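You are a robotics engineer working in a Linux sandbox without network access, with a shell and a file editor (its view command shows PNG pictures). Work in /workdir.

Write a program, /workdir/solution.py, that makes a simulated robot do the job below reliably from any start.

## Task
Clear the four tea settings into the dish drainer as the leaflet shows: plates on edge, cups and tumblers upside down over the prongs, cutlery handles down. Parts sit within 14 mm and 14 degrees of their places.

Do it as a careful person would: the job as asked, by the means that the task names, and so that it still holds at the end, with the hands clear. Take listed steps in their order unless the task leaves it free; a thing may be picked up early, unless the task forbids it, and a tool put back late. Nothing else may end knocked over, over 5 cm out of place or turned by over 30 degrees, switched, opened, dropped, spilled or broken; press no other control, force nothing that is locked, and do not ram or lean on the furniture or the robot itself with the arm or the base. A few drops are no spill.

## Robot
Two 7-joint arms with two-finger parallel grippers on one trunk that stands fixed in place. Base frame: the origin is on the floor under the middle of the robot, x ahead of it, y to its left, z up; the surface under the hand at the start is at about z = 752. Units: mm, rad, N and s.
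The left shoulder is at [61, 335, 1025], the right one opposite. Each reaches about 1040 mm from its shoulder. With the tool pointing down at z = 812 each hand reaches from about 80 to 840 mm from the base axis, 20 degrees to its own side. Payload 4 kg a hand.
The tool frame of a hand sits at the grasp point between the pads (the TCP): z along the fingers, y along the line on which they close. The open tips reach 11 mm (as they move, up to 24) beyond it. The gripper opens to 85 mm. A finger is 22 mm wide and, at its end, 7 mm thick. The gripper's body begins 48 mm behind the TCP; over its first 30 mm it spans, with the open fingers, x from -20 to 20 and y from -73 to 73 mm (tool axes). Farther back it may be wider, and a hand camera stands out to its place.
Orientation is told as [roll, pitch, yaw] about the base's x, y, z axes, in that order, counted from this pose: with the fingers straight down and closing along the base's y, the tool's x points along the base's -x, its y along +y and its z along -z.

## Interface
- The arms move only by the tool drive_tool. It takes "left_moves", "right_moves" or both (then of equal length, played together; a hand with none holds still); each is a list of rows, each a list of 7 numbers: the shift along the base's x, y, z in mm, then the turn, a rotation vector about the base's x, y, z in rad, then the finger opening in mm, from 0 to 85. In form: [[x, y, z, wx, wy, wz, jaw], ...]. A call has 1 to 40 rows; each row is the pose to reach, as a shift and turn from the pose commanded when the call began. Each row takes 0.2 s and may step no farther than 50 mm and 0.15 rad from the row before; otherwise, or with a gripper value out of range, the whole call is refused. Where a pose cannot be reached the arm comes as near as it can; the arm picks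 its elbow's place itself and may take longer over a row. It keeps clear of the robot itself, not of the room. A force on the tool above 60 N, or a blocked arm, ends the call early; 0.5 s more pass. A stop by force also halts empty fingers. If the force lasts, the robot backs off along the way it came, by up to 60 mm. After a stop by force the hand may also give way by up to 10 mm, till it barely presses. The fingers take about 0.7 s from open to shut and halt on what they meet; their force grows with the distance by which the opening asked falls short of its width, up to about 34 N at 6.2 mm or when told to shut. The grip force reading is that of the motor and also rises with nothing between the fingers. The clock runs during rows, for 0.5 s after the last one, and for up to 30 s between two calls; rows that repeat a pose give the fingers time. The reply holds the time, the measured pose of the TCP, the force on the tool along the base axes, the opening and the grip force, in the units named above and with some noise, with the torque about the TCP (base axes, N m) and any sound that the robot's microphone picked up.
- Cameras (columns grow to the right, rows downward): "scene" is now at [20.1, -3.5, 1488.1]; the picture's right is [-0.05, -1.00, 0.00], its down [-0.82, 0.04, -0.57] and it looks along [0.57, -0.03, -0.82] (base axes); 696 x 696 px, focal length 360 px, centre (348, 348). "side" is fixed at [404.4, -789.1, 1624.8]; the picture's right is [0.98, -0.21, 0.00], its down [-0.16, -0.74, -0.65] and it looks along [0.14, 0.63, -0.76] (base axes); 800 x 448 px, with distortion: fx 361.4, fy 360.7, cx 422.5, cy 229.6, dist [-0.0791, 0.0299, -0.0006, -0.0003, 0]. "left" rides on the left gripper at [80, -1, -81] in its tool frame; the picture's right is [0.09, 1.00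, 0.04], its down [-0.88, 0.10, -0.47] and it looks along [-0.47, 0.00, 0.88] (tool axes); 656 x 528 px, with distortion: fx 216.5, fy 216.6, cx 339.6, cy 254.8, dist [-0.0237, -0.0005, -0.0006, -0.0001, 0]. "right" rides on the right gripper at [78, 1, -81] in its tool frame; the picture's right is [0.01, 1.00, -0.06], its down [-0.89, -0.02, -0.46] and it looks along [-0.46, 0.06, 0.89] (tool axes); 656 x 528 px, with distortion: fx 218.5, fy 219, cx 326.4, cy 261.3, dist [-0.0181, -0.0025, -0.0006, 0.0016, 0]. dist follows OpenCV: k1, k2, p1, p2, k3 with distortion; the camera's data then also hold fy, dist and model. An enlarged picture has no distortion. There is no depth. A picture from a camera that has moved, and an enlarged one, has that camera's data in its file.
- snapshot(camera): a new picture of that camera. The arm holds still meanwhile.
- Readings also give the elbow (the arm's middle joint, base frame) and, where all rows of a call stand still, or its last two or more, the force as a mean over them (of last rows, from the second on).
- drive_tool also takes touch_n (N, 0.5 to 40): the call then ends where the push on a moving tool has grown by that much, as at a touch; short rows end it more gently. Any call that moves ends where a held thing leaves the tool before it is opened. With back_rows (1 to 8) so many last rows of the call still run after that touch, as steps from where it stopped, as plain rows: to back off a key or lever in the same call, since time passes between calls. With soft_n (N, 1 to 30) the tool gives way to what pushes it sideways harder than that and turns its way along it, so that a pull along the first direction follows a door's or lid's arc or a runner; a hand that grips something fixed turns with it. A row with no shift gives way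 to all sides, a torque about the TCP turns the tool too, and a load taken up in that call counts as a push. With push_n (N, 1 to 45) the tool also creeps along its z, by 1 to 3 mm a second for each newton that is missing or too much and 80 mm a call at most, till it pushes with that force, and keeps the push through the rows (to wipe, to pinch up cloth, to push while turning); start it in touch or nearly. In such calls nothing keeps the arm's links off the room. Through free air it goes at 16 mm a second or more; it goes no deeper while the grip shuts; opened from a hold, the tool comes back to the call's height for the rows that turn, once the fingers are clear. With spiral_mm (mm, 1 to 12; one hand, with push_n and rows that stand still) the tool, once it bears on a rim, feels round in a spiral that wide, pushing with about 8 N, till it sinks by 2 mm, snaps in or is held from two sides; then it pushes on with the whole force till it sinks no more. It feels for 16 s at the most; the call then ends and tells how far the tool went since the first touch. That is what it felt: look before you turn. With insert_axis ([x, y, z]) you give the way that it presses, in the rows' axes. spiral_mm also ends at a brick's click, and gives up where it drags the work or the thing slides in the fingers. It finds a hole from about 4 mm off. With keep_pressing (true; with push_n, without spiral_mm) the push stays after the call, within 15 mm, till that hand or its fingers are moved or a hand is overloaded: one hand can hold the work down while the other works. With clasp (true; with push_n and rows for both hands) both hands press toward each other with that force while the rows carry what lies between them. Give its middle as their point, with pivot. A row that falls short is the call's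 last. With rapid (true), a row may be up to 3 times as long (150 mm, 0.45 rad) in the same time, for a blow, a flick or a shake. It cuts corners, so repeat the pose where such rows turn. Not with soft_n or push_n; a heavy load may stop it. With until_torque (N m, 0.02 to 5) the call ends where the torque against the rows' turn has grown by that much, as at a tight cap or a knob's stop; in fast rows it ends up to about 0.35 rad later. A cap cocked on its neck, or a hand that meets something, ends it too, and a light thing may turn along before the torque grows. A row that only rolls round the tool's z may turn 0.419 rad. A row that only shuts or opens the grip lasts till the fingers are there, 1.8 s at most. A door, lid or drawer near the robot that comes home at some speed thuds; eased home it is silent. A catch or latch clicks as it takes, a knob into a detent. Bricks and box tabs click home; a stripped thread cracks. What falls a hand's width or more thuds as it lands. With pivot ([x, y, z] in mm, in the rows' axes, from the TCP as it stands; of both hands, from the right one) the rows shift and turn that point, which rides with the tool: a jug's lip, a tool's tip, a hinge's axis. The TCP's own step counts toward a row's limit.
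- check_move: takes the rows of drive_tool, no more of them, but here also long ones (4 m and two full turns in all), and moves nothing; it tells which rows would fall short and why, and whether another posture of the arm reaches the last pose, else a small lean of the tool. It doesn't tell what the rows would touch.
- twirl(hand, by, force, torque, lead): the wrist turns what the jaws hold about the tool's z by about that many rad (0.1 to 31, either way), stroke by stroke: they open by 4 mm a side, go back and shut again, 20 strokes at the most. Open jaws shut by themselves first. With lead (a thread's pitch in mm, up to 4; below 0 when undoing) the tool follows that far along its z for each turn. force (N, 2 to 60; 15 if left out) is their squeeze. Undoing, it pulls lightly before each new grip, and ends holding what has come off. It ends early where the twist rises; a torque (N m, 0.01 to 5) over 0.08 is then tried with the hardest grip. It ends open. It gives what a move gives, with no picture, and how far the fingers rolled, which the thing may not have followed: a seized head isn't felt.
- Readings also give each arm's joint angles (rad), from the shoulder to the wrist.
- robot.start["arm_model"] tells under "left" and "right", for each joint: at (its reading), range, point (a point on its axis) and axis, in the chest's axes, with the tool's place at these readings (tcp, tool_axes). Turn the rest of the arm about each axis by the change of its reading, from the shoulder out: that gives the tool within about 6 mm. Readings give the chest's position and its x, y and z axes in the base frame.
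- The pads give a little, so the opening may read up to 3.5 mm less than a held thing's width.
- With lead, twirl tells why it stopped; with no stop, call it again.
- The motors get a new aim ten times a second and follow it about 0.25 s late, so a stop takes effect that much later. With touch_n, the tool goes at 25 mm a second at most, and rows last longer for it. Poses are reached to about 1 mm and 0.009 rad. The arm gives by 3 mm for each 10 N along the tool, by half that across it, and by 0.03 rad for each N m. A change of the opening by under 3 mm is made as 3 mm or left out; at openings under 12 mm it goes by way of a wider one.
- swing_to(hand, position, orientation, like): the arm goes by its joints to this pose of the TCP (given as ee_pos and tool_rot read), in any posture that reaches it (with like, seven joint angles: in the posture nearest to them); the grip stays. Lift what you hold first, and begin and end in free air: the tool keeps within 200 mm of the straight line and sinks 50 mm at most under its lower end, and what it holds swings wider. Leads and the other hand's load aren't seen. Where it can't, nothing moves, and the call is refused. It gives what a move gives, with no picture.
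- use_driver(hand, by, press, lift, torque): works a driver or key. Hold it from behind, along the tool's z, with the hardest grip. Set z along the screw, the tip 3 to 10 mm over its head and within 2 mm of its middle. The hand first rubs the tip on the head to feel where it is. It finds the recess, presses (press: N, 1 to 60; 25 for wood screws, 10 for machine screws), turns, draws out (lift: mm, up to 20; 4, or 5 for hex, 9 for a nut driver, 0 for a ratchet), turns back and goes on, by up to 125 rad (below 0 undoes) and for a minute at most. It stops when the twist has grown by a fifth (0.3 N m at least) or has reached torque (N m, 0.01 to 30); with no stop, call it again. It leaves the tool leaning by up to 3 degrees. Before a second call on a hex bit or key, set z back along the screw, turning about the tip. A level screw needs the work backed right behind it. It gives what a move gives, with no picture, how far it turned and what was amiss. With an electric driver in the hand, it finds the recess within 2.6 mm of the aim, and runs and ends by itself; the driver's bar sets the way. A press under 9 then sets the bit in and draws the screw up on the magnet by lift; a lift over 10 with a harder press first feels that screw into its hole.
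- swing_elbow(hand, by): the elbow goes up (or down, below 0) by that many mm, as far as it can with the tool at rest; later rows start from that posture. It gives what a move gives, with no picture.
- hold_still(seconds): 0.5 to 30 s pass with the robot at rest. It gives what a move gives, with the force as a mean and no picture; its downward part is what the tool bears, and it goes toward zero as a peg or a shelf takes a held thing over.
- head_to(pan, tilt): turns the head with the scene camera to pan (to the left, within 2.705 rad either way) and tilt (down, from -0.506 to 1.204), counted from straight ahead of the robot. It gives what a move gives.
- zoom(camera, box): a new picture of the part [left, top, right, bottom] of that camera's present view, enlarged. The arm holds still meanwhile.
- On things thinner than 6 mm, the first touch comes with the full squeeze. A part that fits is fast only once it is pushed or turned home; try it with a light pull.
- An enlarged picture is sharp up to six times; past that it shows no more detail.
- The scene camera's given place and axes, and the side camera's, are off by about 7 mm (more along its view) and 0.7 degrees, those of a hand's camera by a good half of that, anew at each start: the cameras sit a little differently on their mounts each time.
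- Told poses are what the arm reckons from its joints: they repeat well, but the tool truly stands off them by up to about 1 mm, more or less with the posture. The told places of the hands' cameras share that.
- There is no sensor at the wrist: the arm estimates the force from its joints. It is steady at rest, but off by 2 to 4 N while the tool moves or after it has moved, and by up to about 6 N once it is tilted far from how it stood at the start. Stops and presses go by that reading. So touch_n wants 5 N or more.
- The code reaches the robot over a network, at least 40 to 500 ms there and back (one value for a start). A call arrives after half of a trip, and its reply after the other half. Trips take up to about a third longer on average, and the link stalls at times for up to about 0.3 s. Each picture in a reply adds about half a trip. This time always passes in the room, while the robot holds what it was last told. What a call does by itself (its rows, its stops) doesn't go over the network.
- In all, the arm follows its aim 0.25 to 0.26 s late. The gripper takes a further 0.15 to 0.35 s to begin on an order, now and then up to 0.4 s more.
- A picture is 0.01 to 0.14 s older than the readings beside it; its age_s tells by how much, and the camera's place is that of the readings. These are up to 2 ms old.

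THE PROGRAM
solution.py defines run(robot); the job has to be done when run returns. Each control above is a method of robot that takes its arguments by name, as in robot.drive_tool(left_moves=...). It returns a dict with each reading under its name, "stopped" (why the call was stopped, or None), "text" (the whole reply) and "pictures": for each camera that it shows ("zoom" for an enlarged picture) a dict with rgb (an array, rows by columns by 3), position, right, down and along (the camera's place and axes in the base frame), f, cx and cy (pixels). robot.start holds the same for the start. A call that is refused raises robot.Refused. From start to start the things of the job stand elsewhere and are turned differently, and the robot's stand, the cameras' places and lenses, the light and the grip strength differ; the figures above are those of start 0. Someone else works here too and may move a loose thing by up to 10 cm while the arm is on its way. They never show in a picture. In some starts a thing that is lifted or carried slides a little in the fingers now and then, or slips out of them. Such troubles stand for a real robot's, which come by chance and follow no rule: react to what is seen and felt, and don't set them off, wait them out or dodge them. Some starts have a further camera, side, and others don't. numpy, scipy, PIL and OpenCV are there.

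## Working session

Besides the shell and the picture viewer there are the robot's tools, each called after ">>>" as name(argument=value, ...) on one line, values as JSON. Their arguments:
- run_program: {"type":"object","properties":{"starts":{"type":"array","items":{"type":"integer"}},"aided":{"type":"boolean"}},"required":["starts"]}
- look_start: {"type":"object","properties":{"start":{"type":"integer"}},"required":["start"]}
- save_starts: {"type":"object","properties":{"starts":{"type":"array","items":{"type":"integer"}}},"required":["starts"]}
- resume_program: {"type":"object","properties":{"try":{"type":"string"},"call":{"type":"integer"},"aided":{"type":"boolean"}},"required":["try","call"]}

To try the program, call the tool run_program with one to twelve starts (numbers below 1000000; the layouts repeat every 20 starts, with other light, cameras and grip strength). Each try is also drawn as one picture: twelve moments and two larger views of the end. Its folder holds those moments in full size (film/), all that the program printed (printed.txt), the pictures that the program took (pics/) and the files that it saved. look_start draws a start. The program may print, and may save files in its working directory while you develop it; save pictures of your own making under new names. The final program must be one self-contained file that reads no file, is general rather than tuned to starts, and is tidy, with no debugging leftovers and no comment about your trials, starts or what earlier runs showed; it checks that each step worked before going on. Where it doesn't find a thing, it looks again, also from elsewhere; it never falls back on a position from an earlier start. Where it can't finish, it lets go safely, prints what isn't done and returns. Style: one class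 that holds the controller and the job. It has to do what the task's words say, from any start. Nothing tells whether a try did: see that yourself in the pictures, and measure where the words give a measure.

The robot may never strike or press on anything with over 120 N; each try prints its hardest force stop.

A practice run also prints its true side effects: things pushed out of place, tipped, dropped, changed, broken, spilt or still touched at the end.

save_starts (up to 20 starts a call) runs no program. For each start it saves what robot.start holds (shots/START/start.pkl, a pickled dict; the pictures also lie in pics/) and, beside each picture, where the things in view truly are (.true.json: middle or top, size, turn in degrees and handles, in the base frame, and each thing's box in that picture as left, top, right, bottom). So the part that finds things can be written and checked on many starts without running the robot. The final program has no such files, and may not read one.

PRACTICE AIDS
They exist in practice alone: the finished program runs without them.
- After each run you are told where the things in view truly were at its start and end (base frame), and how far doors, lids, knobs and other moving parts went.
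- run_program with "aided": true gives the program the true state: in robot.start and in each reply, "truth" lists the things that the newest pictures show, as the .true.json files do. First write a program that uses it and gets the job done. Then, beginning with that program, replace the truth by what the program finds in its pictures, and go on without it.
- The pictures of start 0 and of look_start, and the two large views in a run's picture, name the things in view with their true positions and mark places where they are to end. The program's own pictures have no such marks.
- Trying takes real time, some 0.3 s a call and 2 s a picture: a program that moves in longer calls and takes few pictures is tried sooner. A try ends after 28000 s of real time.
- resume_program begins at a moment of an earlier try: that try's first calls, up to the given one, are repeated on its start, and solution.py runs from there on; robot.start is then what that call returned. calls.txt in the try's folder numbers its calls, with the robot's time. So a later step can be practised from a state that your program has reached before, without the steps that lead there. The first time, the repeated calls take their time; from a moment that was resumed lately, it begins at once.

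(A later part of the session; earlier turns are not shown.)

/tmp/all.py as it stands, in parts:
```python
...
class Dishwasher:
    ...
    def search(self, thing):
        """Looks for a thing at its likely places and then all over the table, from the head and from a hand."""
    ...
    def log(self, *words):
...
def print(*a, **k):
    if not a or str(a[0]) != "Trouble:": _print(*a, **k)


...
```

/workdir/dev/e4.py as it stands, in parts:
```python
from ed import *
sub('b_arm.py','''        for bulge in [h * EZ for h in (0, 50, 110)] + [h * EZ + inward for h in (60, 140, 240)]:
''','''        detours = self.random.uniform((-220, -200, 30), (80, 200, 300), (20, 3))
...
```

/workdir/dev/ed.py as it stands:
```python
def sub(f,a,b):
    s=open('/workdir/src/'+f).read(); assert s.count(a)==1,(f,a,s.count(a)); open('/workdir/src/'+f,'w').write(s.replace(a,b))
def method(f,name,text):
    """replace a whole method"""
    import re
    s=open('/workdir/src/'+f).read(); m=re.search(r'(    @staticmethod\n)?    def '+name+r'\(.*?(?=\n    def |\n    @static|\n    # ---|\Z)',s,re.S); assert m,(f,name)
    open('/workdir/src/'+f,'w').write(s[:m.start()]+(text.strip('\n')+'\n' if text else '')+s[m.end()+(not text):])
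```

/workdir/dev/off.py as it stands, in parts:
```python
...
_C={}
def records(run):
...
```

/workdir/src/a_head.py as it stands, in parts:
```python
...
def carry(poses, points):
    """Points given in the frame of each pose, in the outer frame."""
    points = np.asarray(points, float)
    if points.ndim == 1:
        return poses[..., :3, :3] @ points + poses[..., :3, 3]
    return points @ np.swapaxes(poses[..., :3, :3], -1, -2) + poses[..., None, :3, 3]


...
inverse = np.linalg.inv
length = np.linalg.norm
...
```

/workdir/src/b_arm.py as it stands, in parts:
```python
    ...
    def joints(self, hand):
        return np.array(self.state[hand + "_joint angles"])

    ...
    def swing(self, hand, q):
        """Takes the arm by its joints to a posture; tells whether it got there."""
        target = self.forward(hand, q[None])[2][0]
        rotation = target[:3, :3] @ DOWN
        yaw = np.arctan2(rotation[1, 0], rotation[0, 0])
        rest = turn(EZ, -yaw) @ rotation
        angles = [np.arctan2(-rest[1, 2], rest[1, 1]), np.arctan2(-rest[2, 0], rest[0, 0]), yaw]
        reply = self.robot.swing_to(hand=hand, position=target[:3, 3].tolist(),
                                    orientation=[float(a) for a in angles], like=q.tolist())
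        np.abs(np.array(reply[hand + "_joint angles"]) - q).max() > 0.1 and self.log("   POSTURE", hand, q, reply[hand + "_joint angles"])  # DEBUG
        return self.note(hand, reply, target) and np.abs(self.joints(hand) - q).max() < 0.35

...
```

>>> resume_program(try="044_start33", call=314, aided=true)

```text
start 33: the program ran to its end; ended at 532 s after 42 calls; force stops 0; side effects: none; picture: runs/049_start33/film.png
truly, at the start (base frame, mm): dish drainer middle [486.0, -108.0, 789.0], turned -100.0 degrees; blue cake plate middle [415.0, 218.0, 751.0], turned -59.0 degrees; cake fork middle [405.0, 234.0, 763.0], turned 31.0 degrees; coffee spoon middle [425.0, 204.0, 760.0], turned -149.0 degrees; blue cup middle [636.0, 409.0, 768.0], turned -60.0 degrees; yellow tumbler middle [453.0, 429.0, 779.0], turned 100.0 degrees; blue cake plate middle [580.0, 203.0, 751.0], turned -116.0 degrees; cake fork middle [588.0, 221.0, 763.0], turned -26.0 degrees; coffee spoon middle [571.0, 182.0, 761.0], turned 154.0 degrees; blue cup middle [509.0, -593.0, 768.0], turned -148.0 degrees; yellow tumbler middle [518.0, 370.0, 779.0], turned 50.0 degrees; blue cake plate middle [375.0, -415.0, 751.0], turned -106.0 degrees; cake fork middle [380.0, -396.0, 763.0], turned -16.0 degrees; coffee spoon middle [370.0, -429.0, 760.0], turned -22.0 degrees; blue cup middle [601.0, -556.0, 768.0], turned -158.0 degrees; yellow tumbler middle [399.0, -587.0, 779.0], turned -118.0 degrees
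truly, at the end (base frame, mm): dish drainer middle [486.0, -108.0, 789.0], turned -100.0 degrees; blue cake plate middle [415.0, 218.0, 751.0], turned -59.0 degrees; cake fork middle [405.0, 234.0, 763.0], turned 31.0 degrees; coffee spoon middle [389.0, -41.0, 810.0], turned 70.0 degrees; blue cup middle [636.0, 409.0, 768.0], turned -60.0 degrees; yellow tumbler middle [453.0, 429.0, 779.0], turned 100.0 degrees; blue cake plate middle [580.0, 203.0, 751.0], turned -116.0 degrees; cake fork middle [588.0, 221.0, 763.0], turned -26.0 degrees; coffee spoon middle [396.0, 1.0, 810.0], turned 72.0 degrees; blue cup middle [509.0, -593.0, 768.0], turned -148.0 degrees; yellow tumbler middle [518.0, 370.0, 779.0], turned 50.0 degrees; blue cake plate middle [375.0, -415.0, 751.0], turned -106.0 degrees; cake fork middle [380.0, -396.0, 763.0], turned -16.0 degrees; coffee spoon middle [412.0, 86.0, 810.0], turned 70.0 degrees; blue cup middle [601.0, -556.0, 768.0], turned -158.0 degrees; yellow tumbler middle [399.0, -587.0, 779.0], turned -118.0 degrees
Not in the drainer: fork, fork, fork, fork, plate, plate, plate, plate, cup, cup, cup, cup, tumbler, tumbler, tumbler, tumbler
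```

```bash
cd /workdir && grep -v "refit" runs/049_start33/log.txt | cut -c1-200 | head -24
```

```text
 462 ===== spoon 0
 466 pick right handle cost 0.1 z [ 0.  0. -1.] jaw 19 [-0.3  0.7 -0.2  1.5  0.1  0.9 -2.6]
 473 gripped 5.9 want 6.0 [-0.5, -0.1, 0.5]
 476 meet cost 5.3 [302. -10. 193.] [-1.1  0.5 -0.2  2.1 -1.1  0.9 -2.3] [1.5 1.  0.3 1.8 2.7 1.2 0.8]
 490   v5 FIT spoon 0.65 [ 456. -442.  932.] y126 t52 d [ 1.5 -0.1 -0.6 -0.9 -0.9 -1.4] 0 0.50 0.75 0.65
 496 taken 23.5 want 23.5 [-3.7, 2.0, -0.1] [-1.9, -0.2, -1.6]
 498 place left 1 cost 1.8 z [-0. -0. -1.] [ 0.1  0.5 -0.9  1.5  0.4  1.3  0.7]
 508   v7 FIT spoon 0.56 [404.  41. 879.] y96 t91 d [ 0.1 -0.8  0.7 -1.4 -0.1  0.6] 0 0.69 0.25
 508   drainer 0.58 0.69
 516    short: left stopped in row 10 (left hand): the force on the tool changed by as much as was asked; the commanded pose now lies on the row's line, as far along as the tool got [-0.3  0.2 -8.9  0
 516 touched 0.8853452373954269 [-0.7, -0.4, 2.4]
 517 seated at 0.9 [-0.8, -0.3, 2.3]
 523   v10 FIT spoon 0.52 [405.  42. 809.] y85 t95 | err [ 8.6 40.6 -0.9] y72 t94  [-0.4 -1.3  0.1] d [ 0.2 -0.4 -1.5 -1.3  0.2  3.4] 0 0.44 0.55
 523 SEAT spoon 1 [-0.1  0.8 -0.6] [ 0.3 -4.9  3.6]
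 532 MEM ['244344', '70744']
```

>>> run_program(starts=[50,51,52,53,54,55,56,57,58,59,73,75], aided=true)

```text
start 50: the program ran to its end; ended at 1455 s after 956 calls; force stops 0; side effects: none; picture: runs/050_start50/film.png
truly, at the start (base frame, mm): dish drainer middle [559.0, -152.0, 806.0], turned -86.0 degrees; blue cake plate middle [483.0, 208.0, 766.0], turned -92.0 degrees; cake fork middle [484.0, 229.0, 778.0], turned -2.0 degrees; coffee spoon middle [484.0, 191.0, 776.0], turned 178.0 degrees; blue cup middle [456.0, -615.0, 784.0], turned 83.0 degrees; yellow tumbler middle [550.0, 335.0, 796.0], turned 108.0 degrees; blue cake plate middle [654.0, 186.0, 766.0], turned -123.0 degrees; cake fork middle [666.0, 203.0, 778.0], turned -33.0 degrees; coffee spoon middle [643.0, 165.0, 777.0], turned 147.0 degrees; blue cup middle [648.0, 366.0, 784.0], turned 86.0 degrees; yellow tumbler middle [548.0, -613.0, 796.0], turned 73.0 degrees; blue cake plate middle [375.0, -472.0, 766.0], turned -110.0 degrees; cake fork middle [382.0, -453.0, 778.0], turned -19.0 degrees; coffee spoon middle [367.0, -493.0, 776.0], turned 160.0 degrees; blue cup middle [652.0, -599.0, 784.0], turned -37.0 degrees; yellow tumbler middle [461.0, 331.0, 796.0], turned -122.0 degrees
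truly, at the end (base frame, mm): dish drainer middle [559.0, -152.0, 806.0], turned -86.0 degrees; blue cake plate middle [599.0, 32.0, 849.0], turned 16.0 degrees; cake fork middle [491.0, -100.0, 835.0], turned 94.0 degrees; coffee spoon middle [443.0, -109.0, 828.0], turned 105.0 degrees; blue cup middle [534.0, -305.0, 795.0], turned -86.0 degrees; yellow tumbler middle [595.0, -197.0, 807.0], turned -164.0 degrees; blue cake plate middle [602.0, -17.0, 848.0], turned -177.0 degrees; cake fork middle [487.0, -55.0, 834.0], turned 88.0 degrees; coffee spoon middle [439.0, -64.0, 828.0], turned 92.0 degrees; blue cup middle [671.0, -295.0, 795.0], turned -86.0 degrees; yellow tumbler middle [460.0, -208.0, 807.0], turned 61.0 degrees; blue cake plate middle [606.0, -66.0, 848.0], turned -118.0 degrees; cake fork middle [480.0, 34.0, 835.0], turned 91.0 degrees; coffee spoon middle [432.0, 26.0, 828.0], turned 85.0 degrees; blue cup middle [467.0, -310.0, 795.0], turned -86.0 degrees; yellow tumbler middle [662.0, -194.0, 807.0], turned 16.0 degrees
All four settings are in the drainer.

start 51: the program ran to its end; ended at 2549 s after 1511 calls; force stops 0; side effects: tea cup2 on the floor; picture: runs/050_start51/film.png
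truly, at the start (base frame, mm): dish drainer middle [529.0, 74.0, 800.0], turned -85.0 degrees; blue cake plate middle [429.0, 399.0, 763.0], turned -53.0 degrees; cake fork middle [417.0, 415.0, 774.0], turned 37.0 degrees; coffee spoon middle [439.0, 387.0, 772.0], turned -143.0 degrees; blue cup middle [395.0, 557.0, 780.0], turned 118.0 degrees; yellow tumbler middle [515.0, 526.0, 791.0], turned 102.0 degrees; blue cake plate middle [646.0, 393.0, 763.0], turned -122.0 degrees; cake fork middle [656.0, 410.0, 774.0], turned -31.0 degrees; coffee spoon middle [635.0, 373.0, 773.0], turned 149.0 degrees; blue cup middle [672.0, 595.0, 780.0], turned -73.0 degrees; yellow tumbler middle [627.0, 538.0, 791.0], turned 68.0 degrees; blue cake plate middle [473.0, -254.0, 763.0], turned -81.0 degrees; cake fork middle [470.0, -234.0, 774.0], turned 9.0 degrees; coffee spoon middle [473.0, -268.0, 772.0], turned -1.0 degrees; blue cup middle [554.0, -405.0, 780.0], turned -34.0 degrees; yellow tumbler middle [476.0, -442.0, 791.0], turned -102.0 degrees
truly, at the end (base frame, mm): dish drainer middle [529.0, 74.0, 800.0], turned -85.0 degrees; blue cake plate middle [564.0, 248.0, 840.0], turned 37.0 degrees; cake fork middle [463.0, 122.0, 827.0], turned 93.0 degrees; coffee spoon middle [418.0, 112.0, 821.0], turned 95.0 degrees; blue cup middle [640.0, -61.0, 790.0], turned -84.0 degrees; yellow tumbler middle [629.0, 35.0, 801.0], turned -67.0 degrees; blue cake plate middle [569.0, 202.0, 840.0], turned -175.0 degrees; cake fork middle [461.0, 165.0, 826.0], turned 99.0 degrees; coffee spoon middle [415.0, 155.0, 821.0], turned 96.0 degrees; blue cup middle [574.0, -68.0, 790.0], turned -87.0 degrees; yellow tumbler middle [567.0, 30.0, 801.0], turned 158.0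 degrees; blue cake plate middle [573.0, 156.0, 840.0], turned -178.0 degrees; cake fork middle [451.0, 249.0, 828.0], turned 88.0 degrees; coffee spoon middle [406.0, 240.0, 821.0], turned 97.0 degrees; blue cup middle [101.0, -755.0, 22.0], turned -55.0 degrees; yellow tumbler middle [500.0, 24.0, 801.0], turned 49.0 degrees
Not in the drainer: cup

start 52: the program ran to its end; ended at 1532 s after 983 calls; force stops 0; side effects: none; picture: runs/050_start52/film.png
truly, at the start (base frame, mm): dish drainer middle [514.0, 47.0, 808.0], turned -86.0 degrees; blue cake plate middle [425.0, 341.0, 770.0], turned -85.0 degrees; cake fork middle [423.0, 360.0, 782.0], turned 5.0 degrees; coffee spoon middle [427.0, 324.0, 780.0], turned -175.0 degrees; blue cup middle [727.0, -382.0, 787.0], turned -142.0 degrees; yellow tumbler middle [432.0, 503.0, 799.0], turned 113.0 degrees; blue cake plate middle [611.0, 379.0, 770.0], turned -97.0 degrees; cake fork middle [608.0, 402.0, 782.0], turned 6.0 degrees; coffee spoon middle [611.0, 363.0, 780.0], turned -180.0 degrees; blue cup middle [517.0, 513.0, 787.0], turned 59.0 degrees; yellow tumbler middle [661.0, -396.0, 799.0], turned 103.0 degrees; blue cake plate middle [505.0, -311.0, 770.0], turned -107.0 degrees; cake fork middle [511.0, -292.0, 782.0], turned -17.0 degrees; coffee spoon middle [499.0, -331.0, 780.0], turned -17.0 degrees; blue cup middle [648.0, 531.0, 787.0], turned 10.0 degrees; yellow tumbler middle [574.0, -439.0, 799.0], turned -93.0 degrees
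truly, at the end (base frame, mm): dish drainer middle [514.0, 47.0, 808.0], turned -86.0 degrees; blue cake plate middle [555.0, 225.0, 850.0], turned 3.0 degrees; cake fork middle [449.0, 98.0, 836.0], turned 89.0 degrees; coffee spoon middle [401.0, 89.0, 830.0], turned 92.0 degrees; blue cup middle [422.0, -109.0, 798.0], turned -88.0 degrees; yellow tumbler middle [549.0, 1.0, 809.0], turned -170.0 degrees; blue cake plate middle [558.0, 177.0, 850.0], turned -148.0 degrees; cake fork middle [447.0, 141.0, 836.0], turned 93.0 degrees; coffee spoon middle [399.0, 133.0, 829.0], turned 96.0 degrees; blue cup middle [622.0, -95.0, 798.0], turned -86.0 degrees; yellow tumbler middle [417.0, -8.0, 809.0], turned -140.0 degrees; blue cake plate middle [561.0, 130.0, 850.0], turned -175.0 degrees; cake fork middle [442.0, 229.0, 837.0], turned 93.0 degrees; coffee spoon middle [393.0, 220.0, 829.0], turned 99.0 degrees; blue cup middle [554.0, -99.0, 798.0], turned -86.0 degrees; yellow tumbler middle [483.0, -3.0, 809.0], turned -3.0 degrees
All four settings are in the drainer.

start 53: the program ran to its end; ended at 1992 s after 1021 calls; force stops 0; side effects: none; picture: runs/050_start53/film.png
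truly, at the start (base frame, mm): dish drainer middle [486.0, -108.0, 789.0], turned -100.0 degrees; blue cake plate middle [415.0, 218.0, 751.0], turned -59.0 degrees; cake fork middle [405.0, 234.0, 763.0], turned 31.0 degrees; coffee spoon middle [425.0, 204.0, 760.0], turned -149.0 degrees; blue cup middle [636.0, 409.0, 768.0], turned -60.0 degrees; yellow tumbler middle [453.0, 429.0, 779.0], turned 100.0 degrees; blue cake plate middle [580.0, 203.0, 751.0], turned -116.0 degrees; cake fork middle [588.0, 221.0, 763.0], turned -26.0 degrees; coffee spoon middle [571.0, 182.0, 761.0], turned 154.0 degrees; blue cup middle [509.0, -593.0, 768.0], turned -148.0 degrees; yellow tumbler middle [518.0, 370.0, 779.0], turned 50.0 degrees; blue cake plate middle [375.0, -415.0, 751.0], turned -106.0 degrees; cake fork middle [380.0, -396.0, 763.0], turned -16.0 degrees; coffee spoon middle [370.0, -429.0, 760.0], turned -22.0 degrees; blue cup middle [601.0, -556.0, 768.0], turned -158.0 degrees; yellow tumbler middle [399.0, -587.0, 779.0], turned -118.0 degrees
truly, at the end (base frame, mm): dish drainer middle [486.0, -108.0, 789.0], turned -100.0 degrees; blue cake plate middle [567.0, 51.0, 830.0], turned -10.0 degrees; cake fork middle [434.0, -44.0, 816.0], turned 74.0 degrees; coffee spoon middle [388.0, -41.0, 810.0], turned 76.0 degrees; blue cup middle [491.0, -256.0, 778.0], turned -100.0 degrees; yellow tumbler middle [571.0, -171.0, 790.0], turned -141.0 degrees; blue cake plate middle [558.0, 6.0, 830.0], turned -22.0 degrees; cake fork middle [444.0, -2.0, 816.0], turned 55.0 degrees; coffee spoon middle [396.0, 1.0, 810.0], turned 78.0 degrees; blue cup middle [426.0, -245.0, 778.0], turned -102.0 degrees; yellow tumbler middle [377.0, -137.0, 790.0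], turned -2.0 degrees; blue cake plate middle [550.0, -40.0, 829.0], turned -13.0 degrees; cake fork middle [457.0, 83.0, 815.0], turned 84.0 degrees; coffee spoon middle [412.0, 86.0, 810.0], turned 85.0 degrees; blue cup middle [359.0, -233.0, 778.0], turned -100.0 degrees; yellow tumbler middle [444.0, -149.0, 790.0], turned 47.0 degrees
All four settings are in the drainer.

start 54: the program ran to its end; ended at 1564 s after 962 calls; force stops 0; side effects: none; picture: runs/050_start54/film.png
truly, at the start (base frame, mm): dish drainer middle [527.0, 122.0, 796.0], turned -75.0 degrees; blue cake plate middle [421.0, 415.0, 759.0], turned -72.0 degrees; cake fork middle [416.0, 434.0, 770.0], turned 18.0 degrees; coffee spoon middle [428.0, 396.0, 768.0], turned 26.0 degrees; blue cup middle [731.0, -326.0, 776.0], turned -147.0 degrees; yellow tumbler middle [431.0, 542.0, 787.0], turned 67.0 degrees; blue cake plate middle [582.0, 462.0, 759.0], turned -110.0 degrees; cake fork middle [589.0, 481.0, 770.0], turned -20.0 degrees; coffee spoon middle [576.0, 440.0, 768.0], turned 160.0 degrees; blue cup middle [510.0, 576.0, 776.0], turned 89.0 degrees; yellow tumbler middle [673.0, 609.0, 787.0], turned 103.0 degrees; blue cake plate middle [441.0, -220.0, 759.0], turned 87.0 degrees; cake fork middle [439.0, -240.0, 770.0], turned 177.0 degrees; coffee spoon middle [438.0, -208.0, 767.0], turned -9.0 degrees; blue cup middle [464.0, -365.0, 776.0], turned -113.0 degrees; yellow tumbler middle [571.0, -333.0, 787.0], turned -118.0 degrees
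truly, at the end (base frame, mm): dish drainer middle [527.0, 122.0, 796.0], turned -75.0 degrees; blue cake plate middle [531.0, 301.0, 836.0], turned 17.0 degrees; cake fork middle [456.0, 158.0, 824.0], turned 102.0 degrees; coffee spoon middle [412.0, 141.0, 817.0], turned 106.0 degrees; blue cup middle [474.0, -44.0, 786.0], turned -70.0 degrees; yellow tumbler middle [572.0, 86.0, 797.0], turned 0.0 degrees; blue cake plate middle [544.0, 256.0, 837.0], turned -67.0 degrees; cake fork middle [443.0, 199.0, 824.0], turned 95.0 degrees; coffee spoon middle [405.0, 183.0, 816.0], turned 47.0 degrees; blue cup middle [662.0, 9.0, 786.0], turned -75.0 degrees; yellow tumbler middle [509.0, 69.0, 797.0], turned -17.0 degrees; blue cake plate middle [556.0, 211.0, 837.0], turned 27.0 degrees; cake fork middle [418.0, 282.0, 824.0], turned 101.0 degrees; coffee spoon middle [376.0, 265.0, 817.0], turned 99.0 degrees; blue cup middle [598.0, -7.0, 786.0], turned -77.0 degrees; yellow tumbler middle [446.0, 50.0, 797.0], turned 84.0 degrees
All four settings are in the drainer.

start 55: the program ran to its end; ended at 1489 s after 1014 calls; force stops 0; side effects: none; picture: runs/050_start55/film.png
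truly, at the start (base frame, mm): dish drainer middle [476.0, 28.0, 790.0], turned -93.0 degrees; blue cake plate middle [419.0, 356.0, 753.0], turned -70.0 degrees; cake fork middle [413.0, 375.0, 764.0], turned 20.0 degrees; coffee spoon middle [426.0, 342.0, 762.0], turned -158.0 degrees; blue cup middle [495.0, 509.0, 770.0], turned -9.0 degrees; yellow tumbler middle [363.0, -449.0, 781.0], turned 87.0 degrees; blue cake plate middle [620.0, 344.0, 753.0], turned -93.0 degrees; cake fork middle [621.0, 363.0, 764.0], turned -3.0 degrees; coffee spoon middle [623.0, 333.0, 762.0], turned 179.0 degrees; blue cup middle [440.0, -493.0, 770.0], turned 2.0 degrees; yellow tumbler middle [679.0, 467.0, 781.0], turned 68.0 degrees; blue cake plate middle [395.0, -290.0, 753.0], turned 7.0 degrees; cake fork middle [376.0, -292.0, 765.0], turned 104.0 degrees; coffee spoon middle [409.0, -287.0, 762.0], turned -83.0 degrees; blue cup middle [651.0, -434.0, 770.0], turned -28.0 degrees; yellow tumbler middle [592.0, 489.0, 781.0], turned -130.0 degrees
truly, at the end (base frame, mm): dish drainer middle [476.0, 28.0, 790.0], turned -93.0 degrees; blue cake plate middle [534.0, 195.0, 830.0], turned -3.0 degrees; cake fork middle [418.0, 84.0, 817.0], turned 86.0 degrees; coffee spoon middle [378.0, 80.0, 810.0], turned 47.0 degrees; blue cup middle [566.0, -120.0, 780.0], turned -91.0 degrees; yellow tumbler middle [377.0, -15.0, 791.0], turned 151.0 degrees; blue cake plate middle [532.0, 149.0, 830.0], turned 6.0 degrees; cake fork middle [420.0, 127.0, 816.0], turned 84.0 degrees; coffee spoon middle [380.0, 123.0, 810.0], turned 49.0 degrees; blue cup middle [373.0, -111.0, 780.0], turned -91.0 degrees; yellow tumbler middle [442.0, -17.0, 791.0], turned 150.0 degrees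; blue cake plate middle [530.0, 103.0, 831.0], turned 173.0 degrees; cake fork middle [424.0, 211.0, 817.0], turned 86.0 degrees; coffee spoon middle [384.0, 207.0, 810.0], turned 30.0 degrees; blue cup middle [438.0, -113.0, 780.0], turned -92.0 degrees; yellow tumbler middle [506.0, -20.0, 791.0], turned -174.0 degrees
All four settings are in the drainer.

start 56: the program ran to its end; ended at 2796 s after 1668 calls; force stops 0; side effects: tea glass2 on the floor; picture: runs/050_start56/film.png
truly, at the start (base frame, mm): dish drainer middle [555.0, -59.0, 801.0], turned -88.0 degrees; blue cake plate middle [448.0, 239.0, 763.0], turned -76.0 degrees; cake fork middle [443.0, 258.0, 775.0], turned 14.0 degrees; coffee spoon middle [452.0, 219.0, 773.0], turned 10.0 degrees; blue cup middle [724.0, -539.0, 780.0], turned 50.0 degrees; yellow tumbler middle [569.0, 417.0, 792.0], turned 71.0 degrees; blue cake plate middle [645.0, 281.0, 763.0], turned -90.0 degrees; cake fork middle [640.0, 301.0, 775.0], turned 9.0 degrees; coffee spoon middle [647.0, 258.0, 773.0], turned -180.0 degrees; blue cup middle [492.0, 364.0, 780.0], turned -135.0 degrees; yellow tumbler middle [722.0, 435.0, 792.0], turned 53.0 degrees; blue cake plate middle [460.0, -397.0, 763.0], turned -105.0 degrees; cake fork middle [466.0, -378.0, 775.0], turned -15.0 degrees; coffee spoon middle [455.0, -417.0, 773.0], turned -19.0 degrees; blue cup middle [406.0, -546.0, 780.0], turned -108.0 degrees; yellow tumbler middle [554.0, -524.0, 792.0], turned -129.0 degrees
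truly, at the end (base frame, mm): dish drainer middle [555.0, -59.0, 801.0], turned -88.0 degrees; blue cake plate middle [601.0, 116.0, 842.0], turned 2.0 degrees; cake fork middle [490.0, -7.0, 829.0], turned 94.0 degrees; coffee spoon middle [445.0, -14.0, 822.0], turned 89.0 degrees; blue cup middle [461.0, -210.0, 791.0], turned -89.0 degrees; yellow tumbler middle [590.0, -105.0, 802.0], turned 71.0 degrees; blue cake plate middle [602.0, 69.0, 842.0], turned 53.0 degrees; cake fork middle [489.0, 37.0, 829.0], turned 86.0 degrees; coffee spoon middle [443.0, 30.0, 822.0], turned 94.0 degrees; blue cup middle [660.0, -203.0, 791.0], turned -86.0 degrees; yellow tumbler middle [524.0, -108.0, 802.0], turned -171.0 degrees; blue cake plate middle [605.0, 22.0, 842.0], turned -4.0 degrees; cake fork middle [485.0, 124.0, 829.0], turned 90.0 degrees; coffee spoon middle [440.0, 117.0, 822.0], turned 94.0 degrees; blue cup middle [593.0, -205.0, 791.0], turned -88.0 degrees; yellow tumbler middle [100.0, -298.0, 25.0], turned 87.0 degrees
Not in the drainer: tumbler

start 57: the program ran to its end; ended at 1652 s after 1003 calls; force stops 0; side effects: none; picture: runs/050_start57/film.png
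truly, at the start (base frame, mm): dish drainer middle [621.0, -42.0, 799.0], turned -88.0 degrees; blue cake plate middle [528.0, 260.0, 761.0], turned -157.0 degrees; cake fork middle [546.0, 268.0, 773.0], turned -66.0 degrees; coffee spoon middle [509.0, 253.0, 771.0], turned -70.0 degrees; blue cup middle [595.0, -549.0, 778.0], turned -116.0 degrees; yellow tumbler middle [704.0, 400.0, 790.0], turned 96.0 degrees; blue cake plate middle [715.0, 286.0, 761.0], turned -110.0 degrees; cake fork middle [722.0, 305.0, 773.0], turned -20.0 degrees; coffee spoon middle [708.0, 264.0, 771.0], turned 160.0 degrees; blue cup middle [593.0, 432.0, 778.0], turned 156.0 degrees; yellow tumbler middle [785.0, 473.0, 790.0], turned 65.0 degrees; blue cake plate middle [522.0, -347.0, 761.0], turned 96.0 degrees; cake fork middle [524.0, -367.0, 773.0], turned -174.0 degrees; coffee spoon middle [520.0, -326.0, 771.0], turned -174.0 degrees; blue cup middle [519.0, -537.0, 778.0], turned -73.0 degrees; yellow tumbler middle [486.0, 405.0, 790.0], turned -79.0 degrees
truly, at the end (base frame, mm): dish drainer middle [621.0, -42.0, 799.0], turned -88.0 degrees; blue cake plate middle [665.0, 134.0, 841.0], turned -153.0 degrees; cake fork middle [557.0, 10.0, 827.0], turned 91.0 degrees; coffee spoon middle [510.0, 3.0, 821.0], turned 94.0 degrees; blue cup middle [593.0, -190.0, 789.0], turned -89.0 degrees; yellow tumbler middle [721.0, -84.0, 800.0], turned -123.0 degrees; blue cake plate middle [667.0, 87.0, 840.0], turned -177.0 degrees; cake fork middle [554.0, 54.0, 827.0], turned 84.0 degrees; coffee spoon middle [509.0, 46.0, 821.0], turned 95.0 degrees; blue cup middle [725.0, -184.0, 789.0], turned -87.0 degrees; yellow tumbler middle [656.0, -88.0, 800.0], turned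 -112.0 degrees; blue cake plate middle [670.0, 39.0, 840.0], turned 12.0 degrees; cake fork middle [550.0, 141.0, 826.0], turned 91.0 degrees; coffee spoon middle [504.0, 133.0, 821.0], turned 87.0 degrees; blue cup middle [661.0, -187.0, 789.0], turned -87.0 degrees; yellow tumbler middle [525.0, -93.0, 800.0], turned -5.0 degrees
All four settings are in the drainer.

start 58: the program ran to its end; ended at 1412 s after 974 calls; force stops 0; side effects: none; picture: runs/050_start58/film.png
truly, at the start (base frame, mm): dish drainer middle [642.0, 40.0, 810.0], turned -93.0 degrees; blue cake plate middle [536.0, 359.0, 770.0], turned -83.0 degrees; cake fork middle [534.0, 380.0, 782.0], turned 9.0 degrees; coffee spoon middle [540.0, 342.0, 780.0], turned -173.0 degrees; blue cup middle [751.0, -416.0, 788.0], turned 138.0 degrees; yellow tumbler middle [655.0, -454.0, 800.0], turned 89.0 degrees; blue cake plate middle [755.0, 364.0, 770.0], turned -114.0 degrees; cake fork middle [764.0, 383.0, 782.0], turned -24.0 degrees; coffee spoon middle [746.0, 340.0, 780.0], turned 156.0 degrees; blue cup middle [578.0, -434.0, 788.0], turned 22.0 degrees; yellow tumbler middle [497.0, -422.0, 800.0], turned 64.0 degrees; blue cake plate middle [520.0, -268.0, 770.0], turned -101.0 degrees; cake fork middle [524.0, -248.0, 782.0], turned -11.0 degrees; coffee spoon middle [515.0, -290.0, 780.0], turned -11.0 degrees; blue cup middle [816.0, 484.0, 788.0], turned 115.0 degrees; yellow tumbler middle [549.0, 486.0, 800.0], turned -98.0 degrees
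truly, at the end (base frame, mm): dish drainer middle [642.0, 40.0, 810.0], turned -93.0 degrees; blue cake plate middle [707.0, 220.0, 853.0], turned 176.0 degrees; cake fork middle [581.0, 101.0, 839.0], turned 83.0 degrees; coffee spoon middle [530.0, 98.0, 832.0], turned 81.0 degrees; blue cup middle [527.0, -107.0, 799.0], turned -94.0 degrees; yellow tumbler middle [535.0, -4.0, 811.0], turned -142.0 degrees; blue cake plate middle [704.0, 170.0, 854.0], turned 179.0 degrees; cake fork middle [582.0, 147.0, 839.0], turned 81.0 degrees; coffee spoon middle [532.0, 144.0, 832.0], turned 91.0 degrees; blue cup middle [598.0, -113.0, 799.0], turned -93.0 degrees; yellow tumbler middle [603.0, -9.0, 811.0], turned -118.0 degrees; blue cake plate middle [701.0, 120.0, 853.0], turned 4.0 degrees; cake fork middle [586.0, 239.0, 839.0], turned 79.0 degrees; coffee spoon middle [537.0, 236.0, 832.0], turned 95.0 degrees; blue cup middle [667.0, -117.0, 799.0], turned -93.0 degrees; yellow tumbler middle [673.0, -13.0, 811.0], turned 44.0 degrees
All four settings are in the drainer.

start 59: the program ran to its end; ended at 1820 s after 1035 calls; force stops 0; side effects: none; picture: runs/050_start59/film.png
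truly, at the start (base frame, mm): dish drainer middle [547.0, -125.0, 794.0], turned -91.0 degrees; blue cake plate middle [475.0, 186.0, 755.0], turned -92.0 degrees; cake fork middle [476.0, 207.0, 767.0], turned -2.0 degrees; coffee spoon middle [476.0, 169.0, 764.0], turned 170.0 degrees; blue cup middle [507.0, 354.0, 773.0], turned 139.0 degrees; yellow tumbler middle [613.0, 315.0, 784.0], turned 124.0 degrees; blue cake plate middle [653.0, 197.0, 755.0], turned -97.0 degrees; cake fork middle [656.0, 218.0, 767.0], turned -7.0 degrees; coffee spoon middle [652.0, 173.0, 765.0], turned 173.0 degrees; blue cup middle [718.0, 336.0, 773.0], turned 131.0 degrees; yellow tumbler middle [575.0, -601.0, 784.0], turned 53.0 degrees; blue cake plate middle [449.0, -436.0, 755.0], turned -125.0 degrees; cake fork middle [461.0, -419.0, 767.0], turned -30.0 degrees; coffee spoon middle [437.0, -447.0, 764.0], turned -30.0 degrees; blue cup middle [420.0, 382.0, 773.0], turned -48.0 degrees; yellow tumbler middle [358.0, -612.0, 784.0], turned -89.0 degrees
truly, at the end (base frame, mm): dish drainer middle [547.0, -125.0, 794.0], turned -91.0 degrees; blue cake plate middle [602.0, 56.0, 837.0], turned -2.0 degrees; cake fork middle [483.0, -67.0, 824.0], turned 89.0 degrees; coffee spoon middle [434.0, -72.0, 816.0], turned 89.0 degrees; blue cup middle [579.0, -277.0, 783.0], turned -90.0 degrees; yellow tumbler middle [442.0, -173.0, 795.0], turned -155.0 degrees; blue cake plate middle [602.0, 7.0, 837.0], turned -179.0 degrees; cake fork middle [483.0, -22.0, 824.0], turned 79.0 degrees; coffee spoon middle [432.0, -27.0, 816.0], turned 117.0 degrees; blue cup middle [511.0, -276.0, 783.0], turned -88.0 degrees; yellow tumbler middle [580.0, -174.0, 795.0], turned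 -143.0 degrees; blue cake plate middle [602.0, -43.0, 837.0], turned -6.0 degrees; cake fork middle [484.0, 69.0, 824.0], turned 93.0 degrees; coffee spoon middle [435.0, 64.0, 816.0], turned 85.0 degrees; blue cup middle [647.0, -278.0, 783.0], turned -91.0 degrees; yellow tumbler middle [651.0, -175.0, 795.0], turned -161.0 degrees
All four settings are in the drainer.

start 73: the program ran to its end; ended at 1483 s after 1000 calls; force stops 0; side effects: none; picture: runs/050_start73/film.png
truly, at the start (base frame, mm): dish drainer middle [486.0, -108.0, 789.0], turned -100.0 degrees; blue cake plate middle [415.0, 218.0, 751.0], turned -59.0 degrees; cake fork middle [405.0, 234.0, 763.0], turned 31.0 degrees; coffee spoon middle [425.0, 204.0, 760.0], turned -149.0 degrees; blue cup middle [636.0, 409.0, 768.0], turned -60.0 degrees; yellow tumbler middle [453.0, 429.0, 779.0], turned 100.0 degrees; blue cake plate middle [580.0, 203.0, 751.0], turned -116.0 degrees; cake fork middle [588.0, 221.0, 763.0], turned -26.0 degrees; coffee spoon middle [571.0, 182.0, 761.0], turned 154.0 degrees; blue cup middle [509.0, -593.0, 768.0], turned -148.0 degrees; yellow tumbler middle [518.0, 370.0, 779.0], turned 50.0 degrees; blue cake plate middle [375.0, -415.0, 751.0], turned -106.0 degrees; cake fork middle [380.0, -396.0, 763.0], turned -16.0 degrees; coffee spoon middle [370.0, -429.0, 760.0], turned -22.0 degrees; blue cup middle [601.0, -556.0, 768.0], turned -158.0 degrees; yellow tumbler middle [399.0, -587.0, 779.0], turned -118.0 degrees
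truly, at the end (base frame, mm): dish drainer middle [486.0, -108.0, 789.0], turned -100.0 degrees; blue cake plate middle [567.0, 52.0, 829.0], turned -10.0 degrees; cake fork middle [433.0, -44.0, 816.0], turned 83.0 degrees; coffee spoon middle [389.0, -41.0, 810.0], turned 81.0 degrees; blue cup middle [492.0, -256.0, 778.0], turned -100.0 degrees; yellow tumbler middle [572.0, -171.0, 790.0], turned -141.0 degrees; blue cake plate middle [558.0, 6.0, 829.0], turned -163.0 degrees; cake fork middle [445.0, -2.0, 815.0], turned 65.0 degrees; coffee spoon middle [396.0, 1.0, 810.0], turned 74.0 degrees; blue cup middle [428.0, -244.0, 778.0], turned -99.0 degrees; yellow tumbler middle [381.0, -137.0, 790.0], turned -72.0 degrees; blue cake plate middle [550.0, -40.0, 829.0], turned -11.0 degrees; cake fork middle [458.0, 83.0, 816.0], turned 67.0 degrees; coffee spoon middle [411.0, 86.0, 810.0], turned 73.0 degrees; blue cup middle [363.0, -233.0, 778.0], turned -100.0 degrees; yellow tumbler middle [445.0, -148.0, 790.0], turned -32.0 degrees
All four settings are in the drainer.

start 75: the program ran to its end; ended at 1993 s after 1190 calls; force stops 0; side effects: none; picture: runs/050_start75/film.png
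truly, at the start (base frame, mm): dish drainer middle [476.0, 28.0, 790.0], turned -93.0 degrees; blue cake plate middle [419.0, 356.0, 753.0], turned -70.0 degrees; cake fork middle [413.0, 375.0, 764.0], turned 20.0 degrees; coffee spoon middle [426.0, 342.0, 762.0], turned -158.0 degrees; blue cup middle [495.0, 509.0, 770.0], turned -9.0 degrees; yellow tumbler middle [363.0, -449.0, 781.0], turned 87.0 degrees; blue cake plate middle [620.0, 344.0, 753.0], turned -93.0 degrees; cake fork middle [621.0, 363.0, 764.0], turned -3.0 degrees; coffee spoon middle [623.0, 333.0, 762.0], turned 179.0 degrees; blue cup middle [440.0, -493.0, 770.0], turned 2.0 degrees; yellow tumbler middle [679.0, 467.0, 781.0], turned 68.0 degrees; blue cake plate middle [395.0, -290.0, 753.0], turned 7.0 degrees; cake fork middle [376.0, -292.0, 765.0], turned 104.0 degrees; coffee spoon middle [409.0, -287.0, 762.0], turned -83.0 degrees; blue cup middle [651.0, -434.0, 770.0], turned -28.0 degrees; yellow tumbler middle [592.0, 489.0, 781.0], turned -130.0 degrees
truly, at the end (base frame, mm): dish drainer middle [476.0, 28.0, 790.0], turned -93.0 degrees; blue cake plate middle [534.0, 195.0, 831.0], turned 3.0 degrees; cake fork middle [417.0, 84.0, 817.0], turned 88.0 degrees; coffee spoon middle [378.0, 80.0, 810.0], turned 43.0 degrees; blue cup middle [567.0, -120.0, 780.0], turned -95.0 degrees; yellow tumbler middle [377.0, -14.0, 791.0], turned -5.0 degrees; blue cake plate middle [532.0, 149.0, 830.0], turned 179.0 degrees; cake fork middle [420.0, 126.0, 817.0], turned 86.0 degrees; coffee spoon middle [380.0, 123.0, 810.0], turned 44.0 degrees; blue cup middle [502.0, -117.0, 780.0], turned -92.0 degrees; yellow tumbler middle [442.0, -17.0, 791.0], turned -150.0 degrees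; blue cake plate middle [530.0, 103.0, 830.0], turned 175.0 degrees; cake fork middle [424.0, 211.0, 817.0], turned 81.0 degrees; coffee spoon middle [384.0, 208.0, 810.0], turned 39.0 degrees; blue cup middle [372.0, -111.0, 780.0], turned -92.0 degrees; yellow tumbler middle [507.0, -20.0, 791.0], turned -2.0 degrees
All four settings are in the drainer.
```

```bash
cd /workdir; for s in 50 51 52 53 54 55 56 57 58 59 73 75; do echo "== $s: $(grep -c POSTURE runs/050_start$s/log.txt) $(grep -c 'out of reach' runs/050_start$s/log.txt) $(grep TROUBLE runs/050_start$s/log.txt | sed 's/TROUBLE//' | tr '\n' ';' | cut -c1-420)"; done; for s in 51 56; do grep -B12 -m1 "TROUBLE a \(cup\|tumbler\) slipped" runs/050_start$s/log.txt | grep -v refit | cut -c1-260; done
```

```text
== 50: 1 0 
== 51: 1 0  985  a cup slipped out of the right hand;1034  a cup slipped out of the right hand;1160  a cup is nowhere to be seen;1390  a cup is nowhere to be seen;1622  a cup is nowhere to be seen;2212  a cup is nowhere to be seen;2380  a cup is nowhere to be seen;2542  a cup is nowhere to be seen;
== 52: 0 0  333  a spoon has rolled flat between the fingers; 362  a spoon does not sit in its place;
== 53: 20 0 1130  the left arm finds no free way;1138  the left arm finds no free way;1514  the left arm finds no free way;1522  the left arm finds no free way;1530  the left arm finds no free way;
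== 54: 0 0  365  a fork slipped out of the left hand;
== 55: 12 0  498  a fork did not go down into its place; 883  the right arm finds no free way; 888  the right arm finds no free way; 893  the right arm finds no free way;
== 56: 9 0  309  a spoon did not go down into its place; 922  a cup is no longer where it was;1113  the left arm finds no free way;1120  the left arm finds no free way;1324  a tumbler slipped out of the right hand;1420  a tumbler is nowhere to be seen;1645  a tumbler is nowhere to be seen;1907  a tumbler is nowhere to be seen;2283  a tumbler is nowhere to be seen;2534  a tumbler is nowhere to be seen;2789  a tumbler is nowhere 
== 57: 12 0 1184  the left arm finds no free way;1190  the left arm finds no free way;1197  the left arm finds no free way;
== 58: 0 0  208  a spoon slipped out of the right hand;
== 59: 16 0  731  the grip missed a plate;1034  the left arm finds no free way;1336  the left arm finds no free way;1344  the left arm finds no free way;1353  the left arm finds no free way;
== 73: 12 0 1129  the left arm finds no free way;1135  the left arm finds no free way;1144  the left arm finds no free way;
== 75: 2 0  702  a spoon does not sit in its place; 741  a spoon has rolled flat between the fingers; 753  a spoon has slid in the fingers; 797  a spoon does not sit in its place; 797  no hand gets at a spoon; 847  no hand gets at a spoon; 963  a spoon does not sit in its place;1799  a tumbler slipped out of the left hand;
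 951   drainer 0.61 0.62
 958    short: right stopped in row 9 (right hand): the force on the tool changed by as much as was asked; the commanded pose now lies on the row's line, as far along as the tool got [  0.6   0.4 -10.3   0.    0.    0. ] [ 0.5  0.8  0.1  1.5 -0.3  0.7 -2.5] ['
 958 touched 2.267224959344958 [-1.0, 0.1, -1.3]
 959 seated at 2.3 [-1.0, 0.1, -1.4]
 965   v180 FIT cup 0.69 [575. -70. 789.] y-85 t178 | err [ 0.6 -1.6 -0.8] y-87 t180   d [-0.3 -0.9  0.1  0.9  1.4  0. ] 0 0.00 0.00
 965 SEAT cup 1 [ 0.9 -0.3  0.1] [-1.4  1.1  0. ]
 965 ===== cup 0
 971 pick right mouth cost 0.4 z [ 0.  0. -1.] jaw 70 [ 0.2  0.6  0.5  1.6 -0.3  1.  -2.5]
 980 gripped 49.1 want 49.5 [0.2, -0.4, 0.4]
 982    short: right stopped in row 3 (right hand): the held thing left the tool; the commanded pose is now the measured one [-0.8 -0.3  0.1  0.   0.  -0. ] [ 0.1  0.6  0.4  1.6 -0.2  1.  -2.6] ['clock: 982.4', "right joints allow a turn about the tool's z of:
 985 TROUBLE a cup slipped out of the right hand
1290    short: right stopped in row 10 (right hand): the force on the tool changed by as much as was asked; the commanded pose now lies on the row's line, as far along as the tool got [-0.3  0.5 -8.8  0.   0.  -0. ] [ 0.1  0.8 -0.6  1.5  0.5  1.  -1.6] ['clock
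1290 touched 0.7811159671741734 [0.3, -1.8, 1.9]
1291 seated at 0.8 [0.3, -1.9, 1.6]
1297   v245 FIT tumbler 0.95 [ 524. -108.  802.] y-118 t180 | err [-0.5 -0.3  0.4] y-171 t180   d [ 0.2 -0.1  0.5 -0.1  0.1  0. ] 0 0.82 1.06
1297 SEAT tumbler 2 [0.1 0.2 0.5] [-0.2 -0.1 -0. ]
1297 ===== tumbler 0
1303 pick right mouth cost 0.2 z [ 0.  0. -1.] jaw 67 [-0.5  0.6 -0.2  1.4  0.1  1.1 -1.5]
1312 gripped 46.1 want 46.7 [-2.1, -1.6, 0.6]
1314 meet cost 6.0 [285. -59. 230.] [-1.2  1.4 -1.2  1.2 -0.3  1.6 -2.8] [ 0.1  1.2 -0.9  1.5 -1.7  0.7 -1.6]
1322    short: right stopped (right hand): the held thing left the tool; the commanded pose is now the measured one [ 0.2 -0.4 -0.4 -0.   0.  -0. ] [-1.1  1.1 -0.9  1.2 -0.2  1.5 -2.4] ['clock: 1321.6', 'heard: thud', 'stopped (right hand): the held thing left
1324 TROUBLE a tumbler slipped out of the right hand
```

```bash
cd /workdir && for s in 50 51 53 55 56 57 59 73 75; do grep POSTURE runs/050_start$s/log.txt | awk -v s=$s 'NR==1||NR==9{print s,$0}' | cut -c1-170; done; echo; awk '$1>=985 && $1<=1036' runs/050_start51/log.txt | grep -v "refit tumb" | cut -c1-240; echo;  awk '$1>=1312 && $1<=1324' runs/050_start56/log.txt | cut -c1-200; awk '$2>=1311 && $2<=1325' runs/050_start56/calls.txt | tr '\n' ';'
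```

```text
50  988    POSTURE left [-0.   0.9 -1.1  1.7  0.3 -0.  -1.4] [-0.021, 0.951, -1.127, 1.655, 0.195, -0.002, -1.286]
51  985    POSTURE right [ 0.5  0.2  1.2  1.8 -0.2  1.2 -1. ] [0.099, 0.583, 0.386, 1.574, -0.244, 1.033, -2.566]
53 1124    POSTURE left [-0.9  1.6 -1.1  1.4 -0.7  1.4  0.7] [-0.688, 1.405, -0.63, 1.372, -1.061, 1.669, 0.902]
53 1508    POSTURE left [-0.9  1.6 -1.1  1.3 -0.7  1.4 -1.4] [-0.611, 1.363, -0.443, 1.349, -1.173, 1.817, -1.145]
55  878    POSTURE right [-1.1  1.6 -1.1  1.4 -0.5  1.5  0.6] [-0.942, 1.386, -0.641, 1.443, -0.775, 1.702, 0.876]
55  888    POSTURE right [-1.1  1.6 -1.1  1.4 -0.5  1.5  0.6] [-0.944, 1.386, -0.642, 1.443, -0.775, 1.702, 0.874]
56  925    POSTURE left [-1.   0.2 -0.6  1.8  0.1  1.2 -1. ] [-0.866, 0.143, -0.464, 1.796, 0.065, 1.215, -1.018]
56 1119    POSTURE left [-0.9  1.6 -1.1  1.3 -0.6  1.5 -2.6] [-0.749, 1.389, -0.552, 1.267, -1.056, 1.824, -2.328]
57 1179    POSTURE left [-0.9  1.6 -1.1  1.1 -0.7  1.5 -0. ] [-0.775, 1.454, -0.658, 1.148, -1.079, 1.709, 0.161]
57 1190    POSTURE left [-0.9  1.6 -1.1  1.1 -0.7  1.5 -0. ] [-0.777, 1.429, -0.649, 1.152, -1.066, 1.695, 0.154]
59 1028    POSTURE left [-0.8  1.6 -1.1  1.4 -0.7  1.4  1.2] [-0.634, 1.372, -0.541, 1.363, -1.134, 1.73, 1.45]
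59 1336    POSTURE left [-0.9  1.6 -1.1  1.3 -0.7  1.4 -0.9] [-0.651, 1.391, -0.546, 1.337, -1.11, 1.744, -0.663]
73 1125    POSTURE left [-0.9  1.6 -1.1  1.3 -0.7  1.4 -0.9] [-0.712, 1.426, -0.646, 1.347, -1.026, 1.676, -0.695]
73 1135    POSTURE left [-0.9  1.6 -1.1  1.3 -0.7  1.4 -0.4] [-0.702, 1.417, -0.621, 1.351, -1.047, 1.691, -0.157]
75 1248    POSTURE left [-1.2  1.4 -1.   1.4 -0.5  1.5 -0.9] [-1.011, 1.176, -0.487, 1.424, -0.857, 1.702, -0.588]

 985 TROUBLE a cup slipped out of the right hand
 985 ===== cup 1
 985    POSTURE right [ 0.5  0.2  1.2  1.8 -0.2  1.2 -1. ] [0.099, 0.583, 0.386, 1.574, -0.244, 1.033, -2.566]
 986    short: right stopped (right hand): the held thing left the tool; the commanded pose is now the measured one [-177.5  -80.2  120.4    0.    -0.     1.2] [ 0.1  0.6  0.4  1.6 -0.2  1.  -2.6] ['clock: 985.9', 'stopped (right hand): the
1000 SEARCH cup 190 [41.5 38.  37.7 42.  41.6 29.7 72.4 34.5 32.8 42.1 27.1 55. ]
1014   examined 193 [ 528.  -478.   777.8] [75.8 33.7]
1014   v193 found cup 0.76 [ 536. -479.  774.] y-13 t90 | err [ 0.9 -1.2  0.7] y-14 t89  
1014 ===== cup 1
1021   v194 refit cup 0.61 [ 669. -356.  780.] y-82 t0 d [1.8 4.4 0.  0.  0.  2.5]
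1021   v194 refit cup 0.85 [ 535. -480.  774.] y-15 t90 | err [-0.4 -2.1  0.7] y-14 t89   d [-1.3 -0.7  0.   0.  -0.  -1.5]
1021 pick right mouth cost 5.6 z [ 0.3  0.4 -0.8] jaw 70 [-0.8  0.6 -0.2  1.7 -0.6  0.9 -0.7]
1024   v195 refit cup 0.79 [ 535. -480.  774.] y-14 t90 | err [-0.3 -1.6  0.7] y-14 t89   d [ 0.1  0.4  0.   0.  -0.   0.8]
1029 gripped 49.6 want 49.5 [-0.5, -0.1, -3.6]
1032    short: right stopped in row 3 (right hand): the held thing left the tool; the commanded pose is now the measured one [ 0.4  0.6  0.1 -0.   0.   0. ] [-0.7  0.6  0.   1.7 -0.7  1.  -0.6] ['clock: 1031.8', "right joints allow a turn a
1034 TROUBLE a cup slipped out of the right hand
1034 ===== cup 2

1312 gripped 46.1 want 46.7 [-2.1, -1.6, 0.6]
1314 meet cost 6.0 [285. -59. 230.] [-1.2  1.4 -1.2  1.2 -0.3  1.6 -2.8] [ 0.1  1.2 -0.9  1.5 -1.7  0.7 -1.6]
1322    short: right stopped (right hand): the held thing left the tool; the commanded pose is now the measured one [ 0.2 -0.4 -0.4 -0.   0.  -0. ] [-1.1  1.1 -0.9  1.2 -0.2  1.5 -2.4] ['clock: 1321.6
1324 TROUBLE a tumbler slipped out of the right hand
1324 ===== tumbler 1
876 1311.6 s drive_tool;877 1312.6 s drive_tool;878 1313.8 s drive_tool;879 1321.6 s swing_to;880 1324.2 s hold_still;
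```

```bash
cd /workdir/dev && export OMP_NUM_THREADS=1 OPENBLAS_NUM_THREADS=1 && python3 - <<'P'
from ed import *
sub('b_arm.py','np.abs(self.joints(hand) - q).max() < 0.35','np.abs(self.joints(hand) - q).max() < 1.2')
sub('b_arm.py','.max() > 0.1 and self.log("   POSTURE"','.max() > 0.7 and self.log("   POSTURE"')
sub('b_arm.py','to a posture; tells whether it got there.','to a posture; tells whether it got there, give or take the elbow.')
P
cat > t56.py <<'P'
# natural slips: where they began and where the thing came to rest
from off import *
import off,re
np.set_printoptions(precision=0)
rows=[]
for f in sorted(glob.glob('/workdir/runs/0[2-9]*/log.txt')):
    run=f.split('/')[-2]; L=open(f).read().split('\n')
    S=[(i,l) for i,l in enumerate(L) if 'slipped out' in l and 'TROUBLE' in l]
    if not S: continue
    R,_=records(run)
    for i,l in S:
        t=int(l.split()[0]); kind=l.split()[3]; hand=l.split()[-2]
        r=next((r for r in R if r['state']['clock']>t),None)
        if r is None: continue
        th=[x for x in r['things'] if x.kind==kind and x.pose is None and x.last is not None]
        if not th: continue
        last=np.array(th[0].last); last=last[:3,3] if last.ndim==2 else last
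        g=next(k for k in L[i::-1] if ' gripped ' in k or ' taken ' in k)
        fd=next((k for k in L[i+1:] if ('found '+kind) in k or 'nowhere' in k),'')
        m=re.search(r'found \w+ \S+ \[(.*?)\] y\S+ t(\d+)',fd)
        u=carry(inverse(r['rack']),last)
        rows.append((kind,u[2],'%-13s %-7s %-5s %s +%2ds at %s -> %s'%(run,kind,hand,g.split()[1][0],t-int(g.split()[0]),u.round(),'%4.0f mm t%s'%(length((np.array(m[1].split(),float)-last)[:2]),m[2]) if m else 'LOST')))
    off._C.clear()
for r in sorted(rows): print(r[2])
P
timeout 550 python3 -W ignore t56.py
```

```text
Traceback (most recent call last):
  File "/workdir/dev/t56.py", line 18, in <module>
    g=next(k for k in L[i::-1] if ' gripped ' in k or ' taken ' in k)
StopIteration
```

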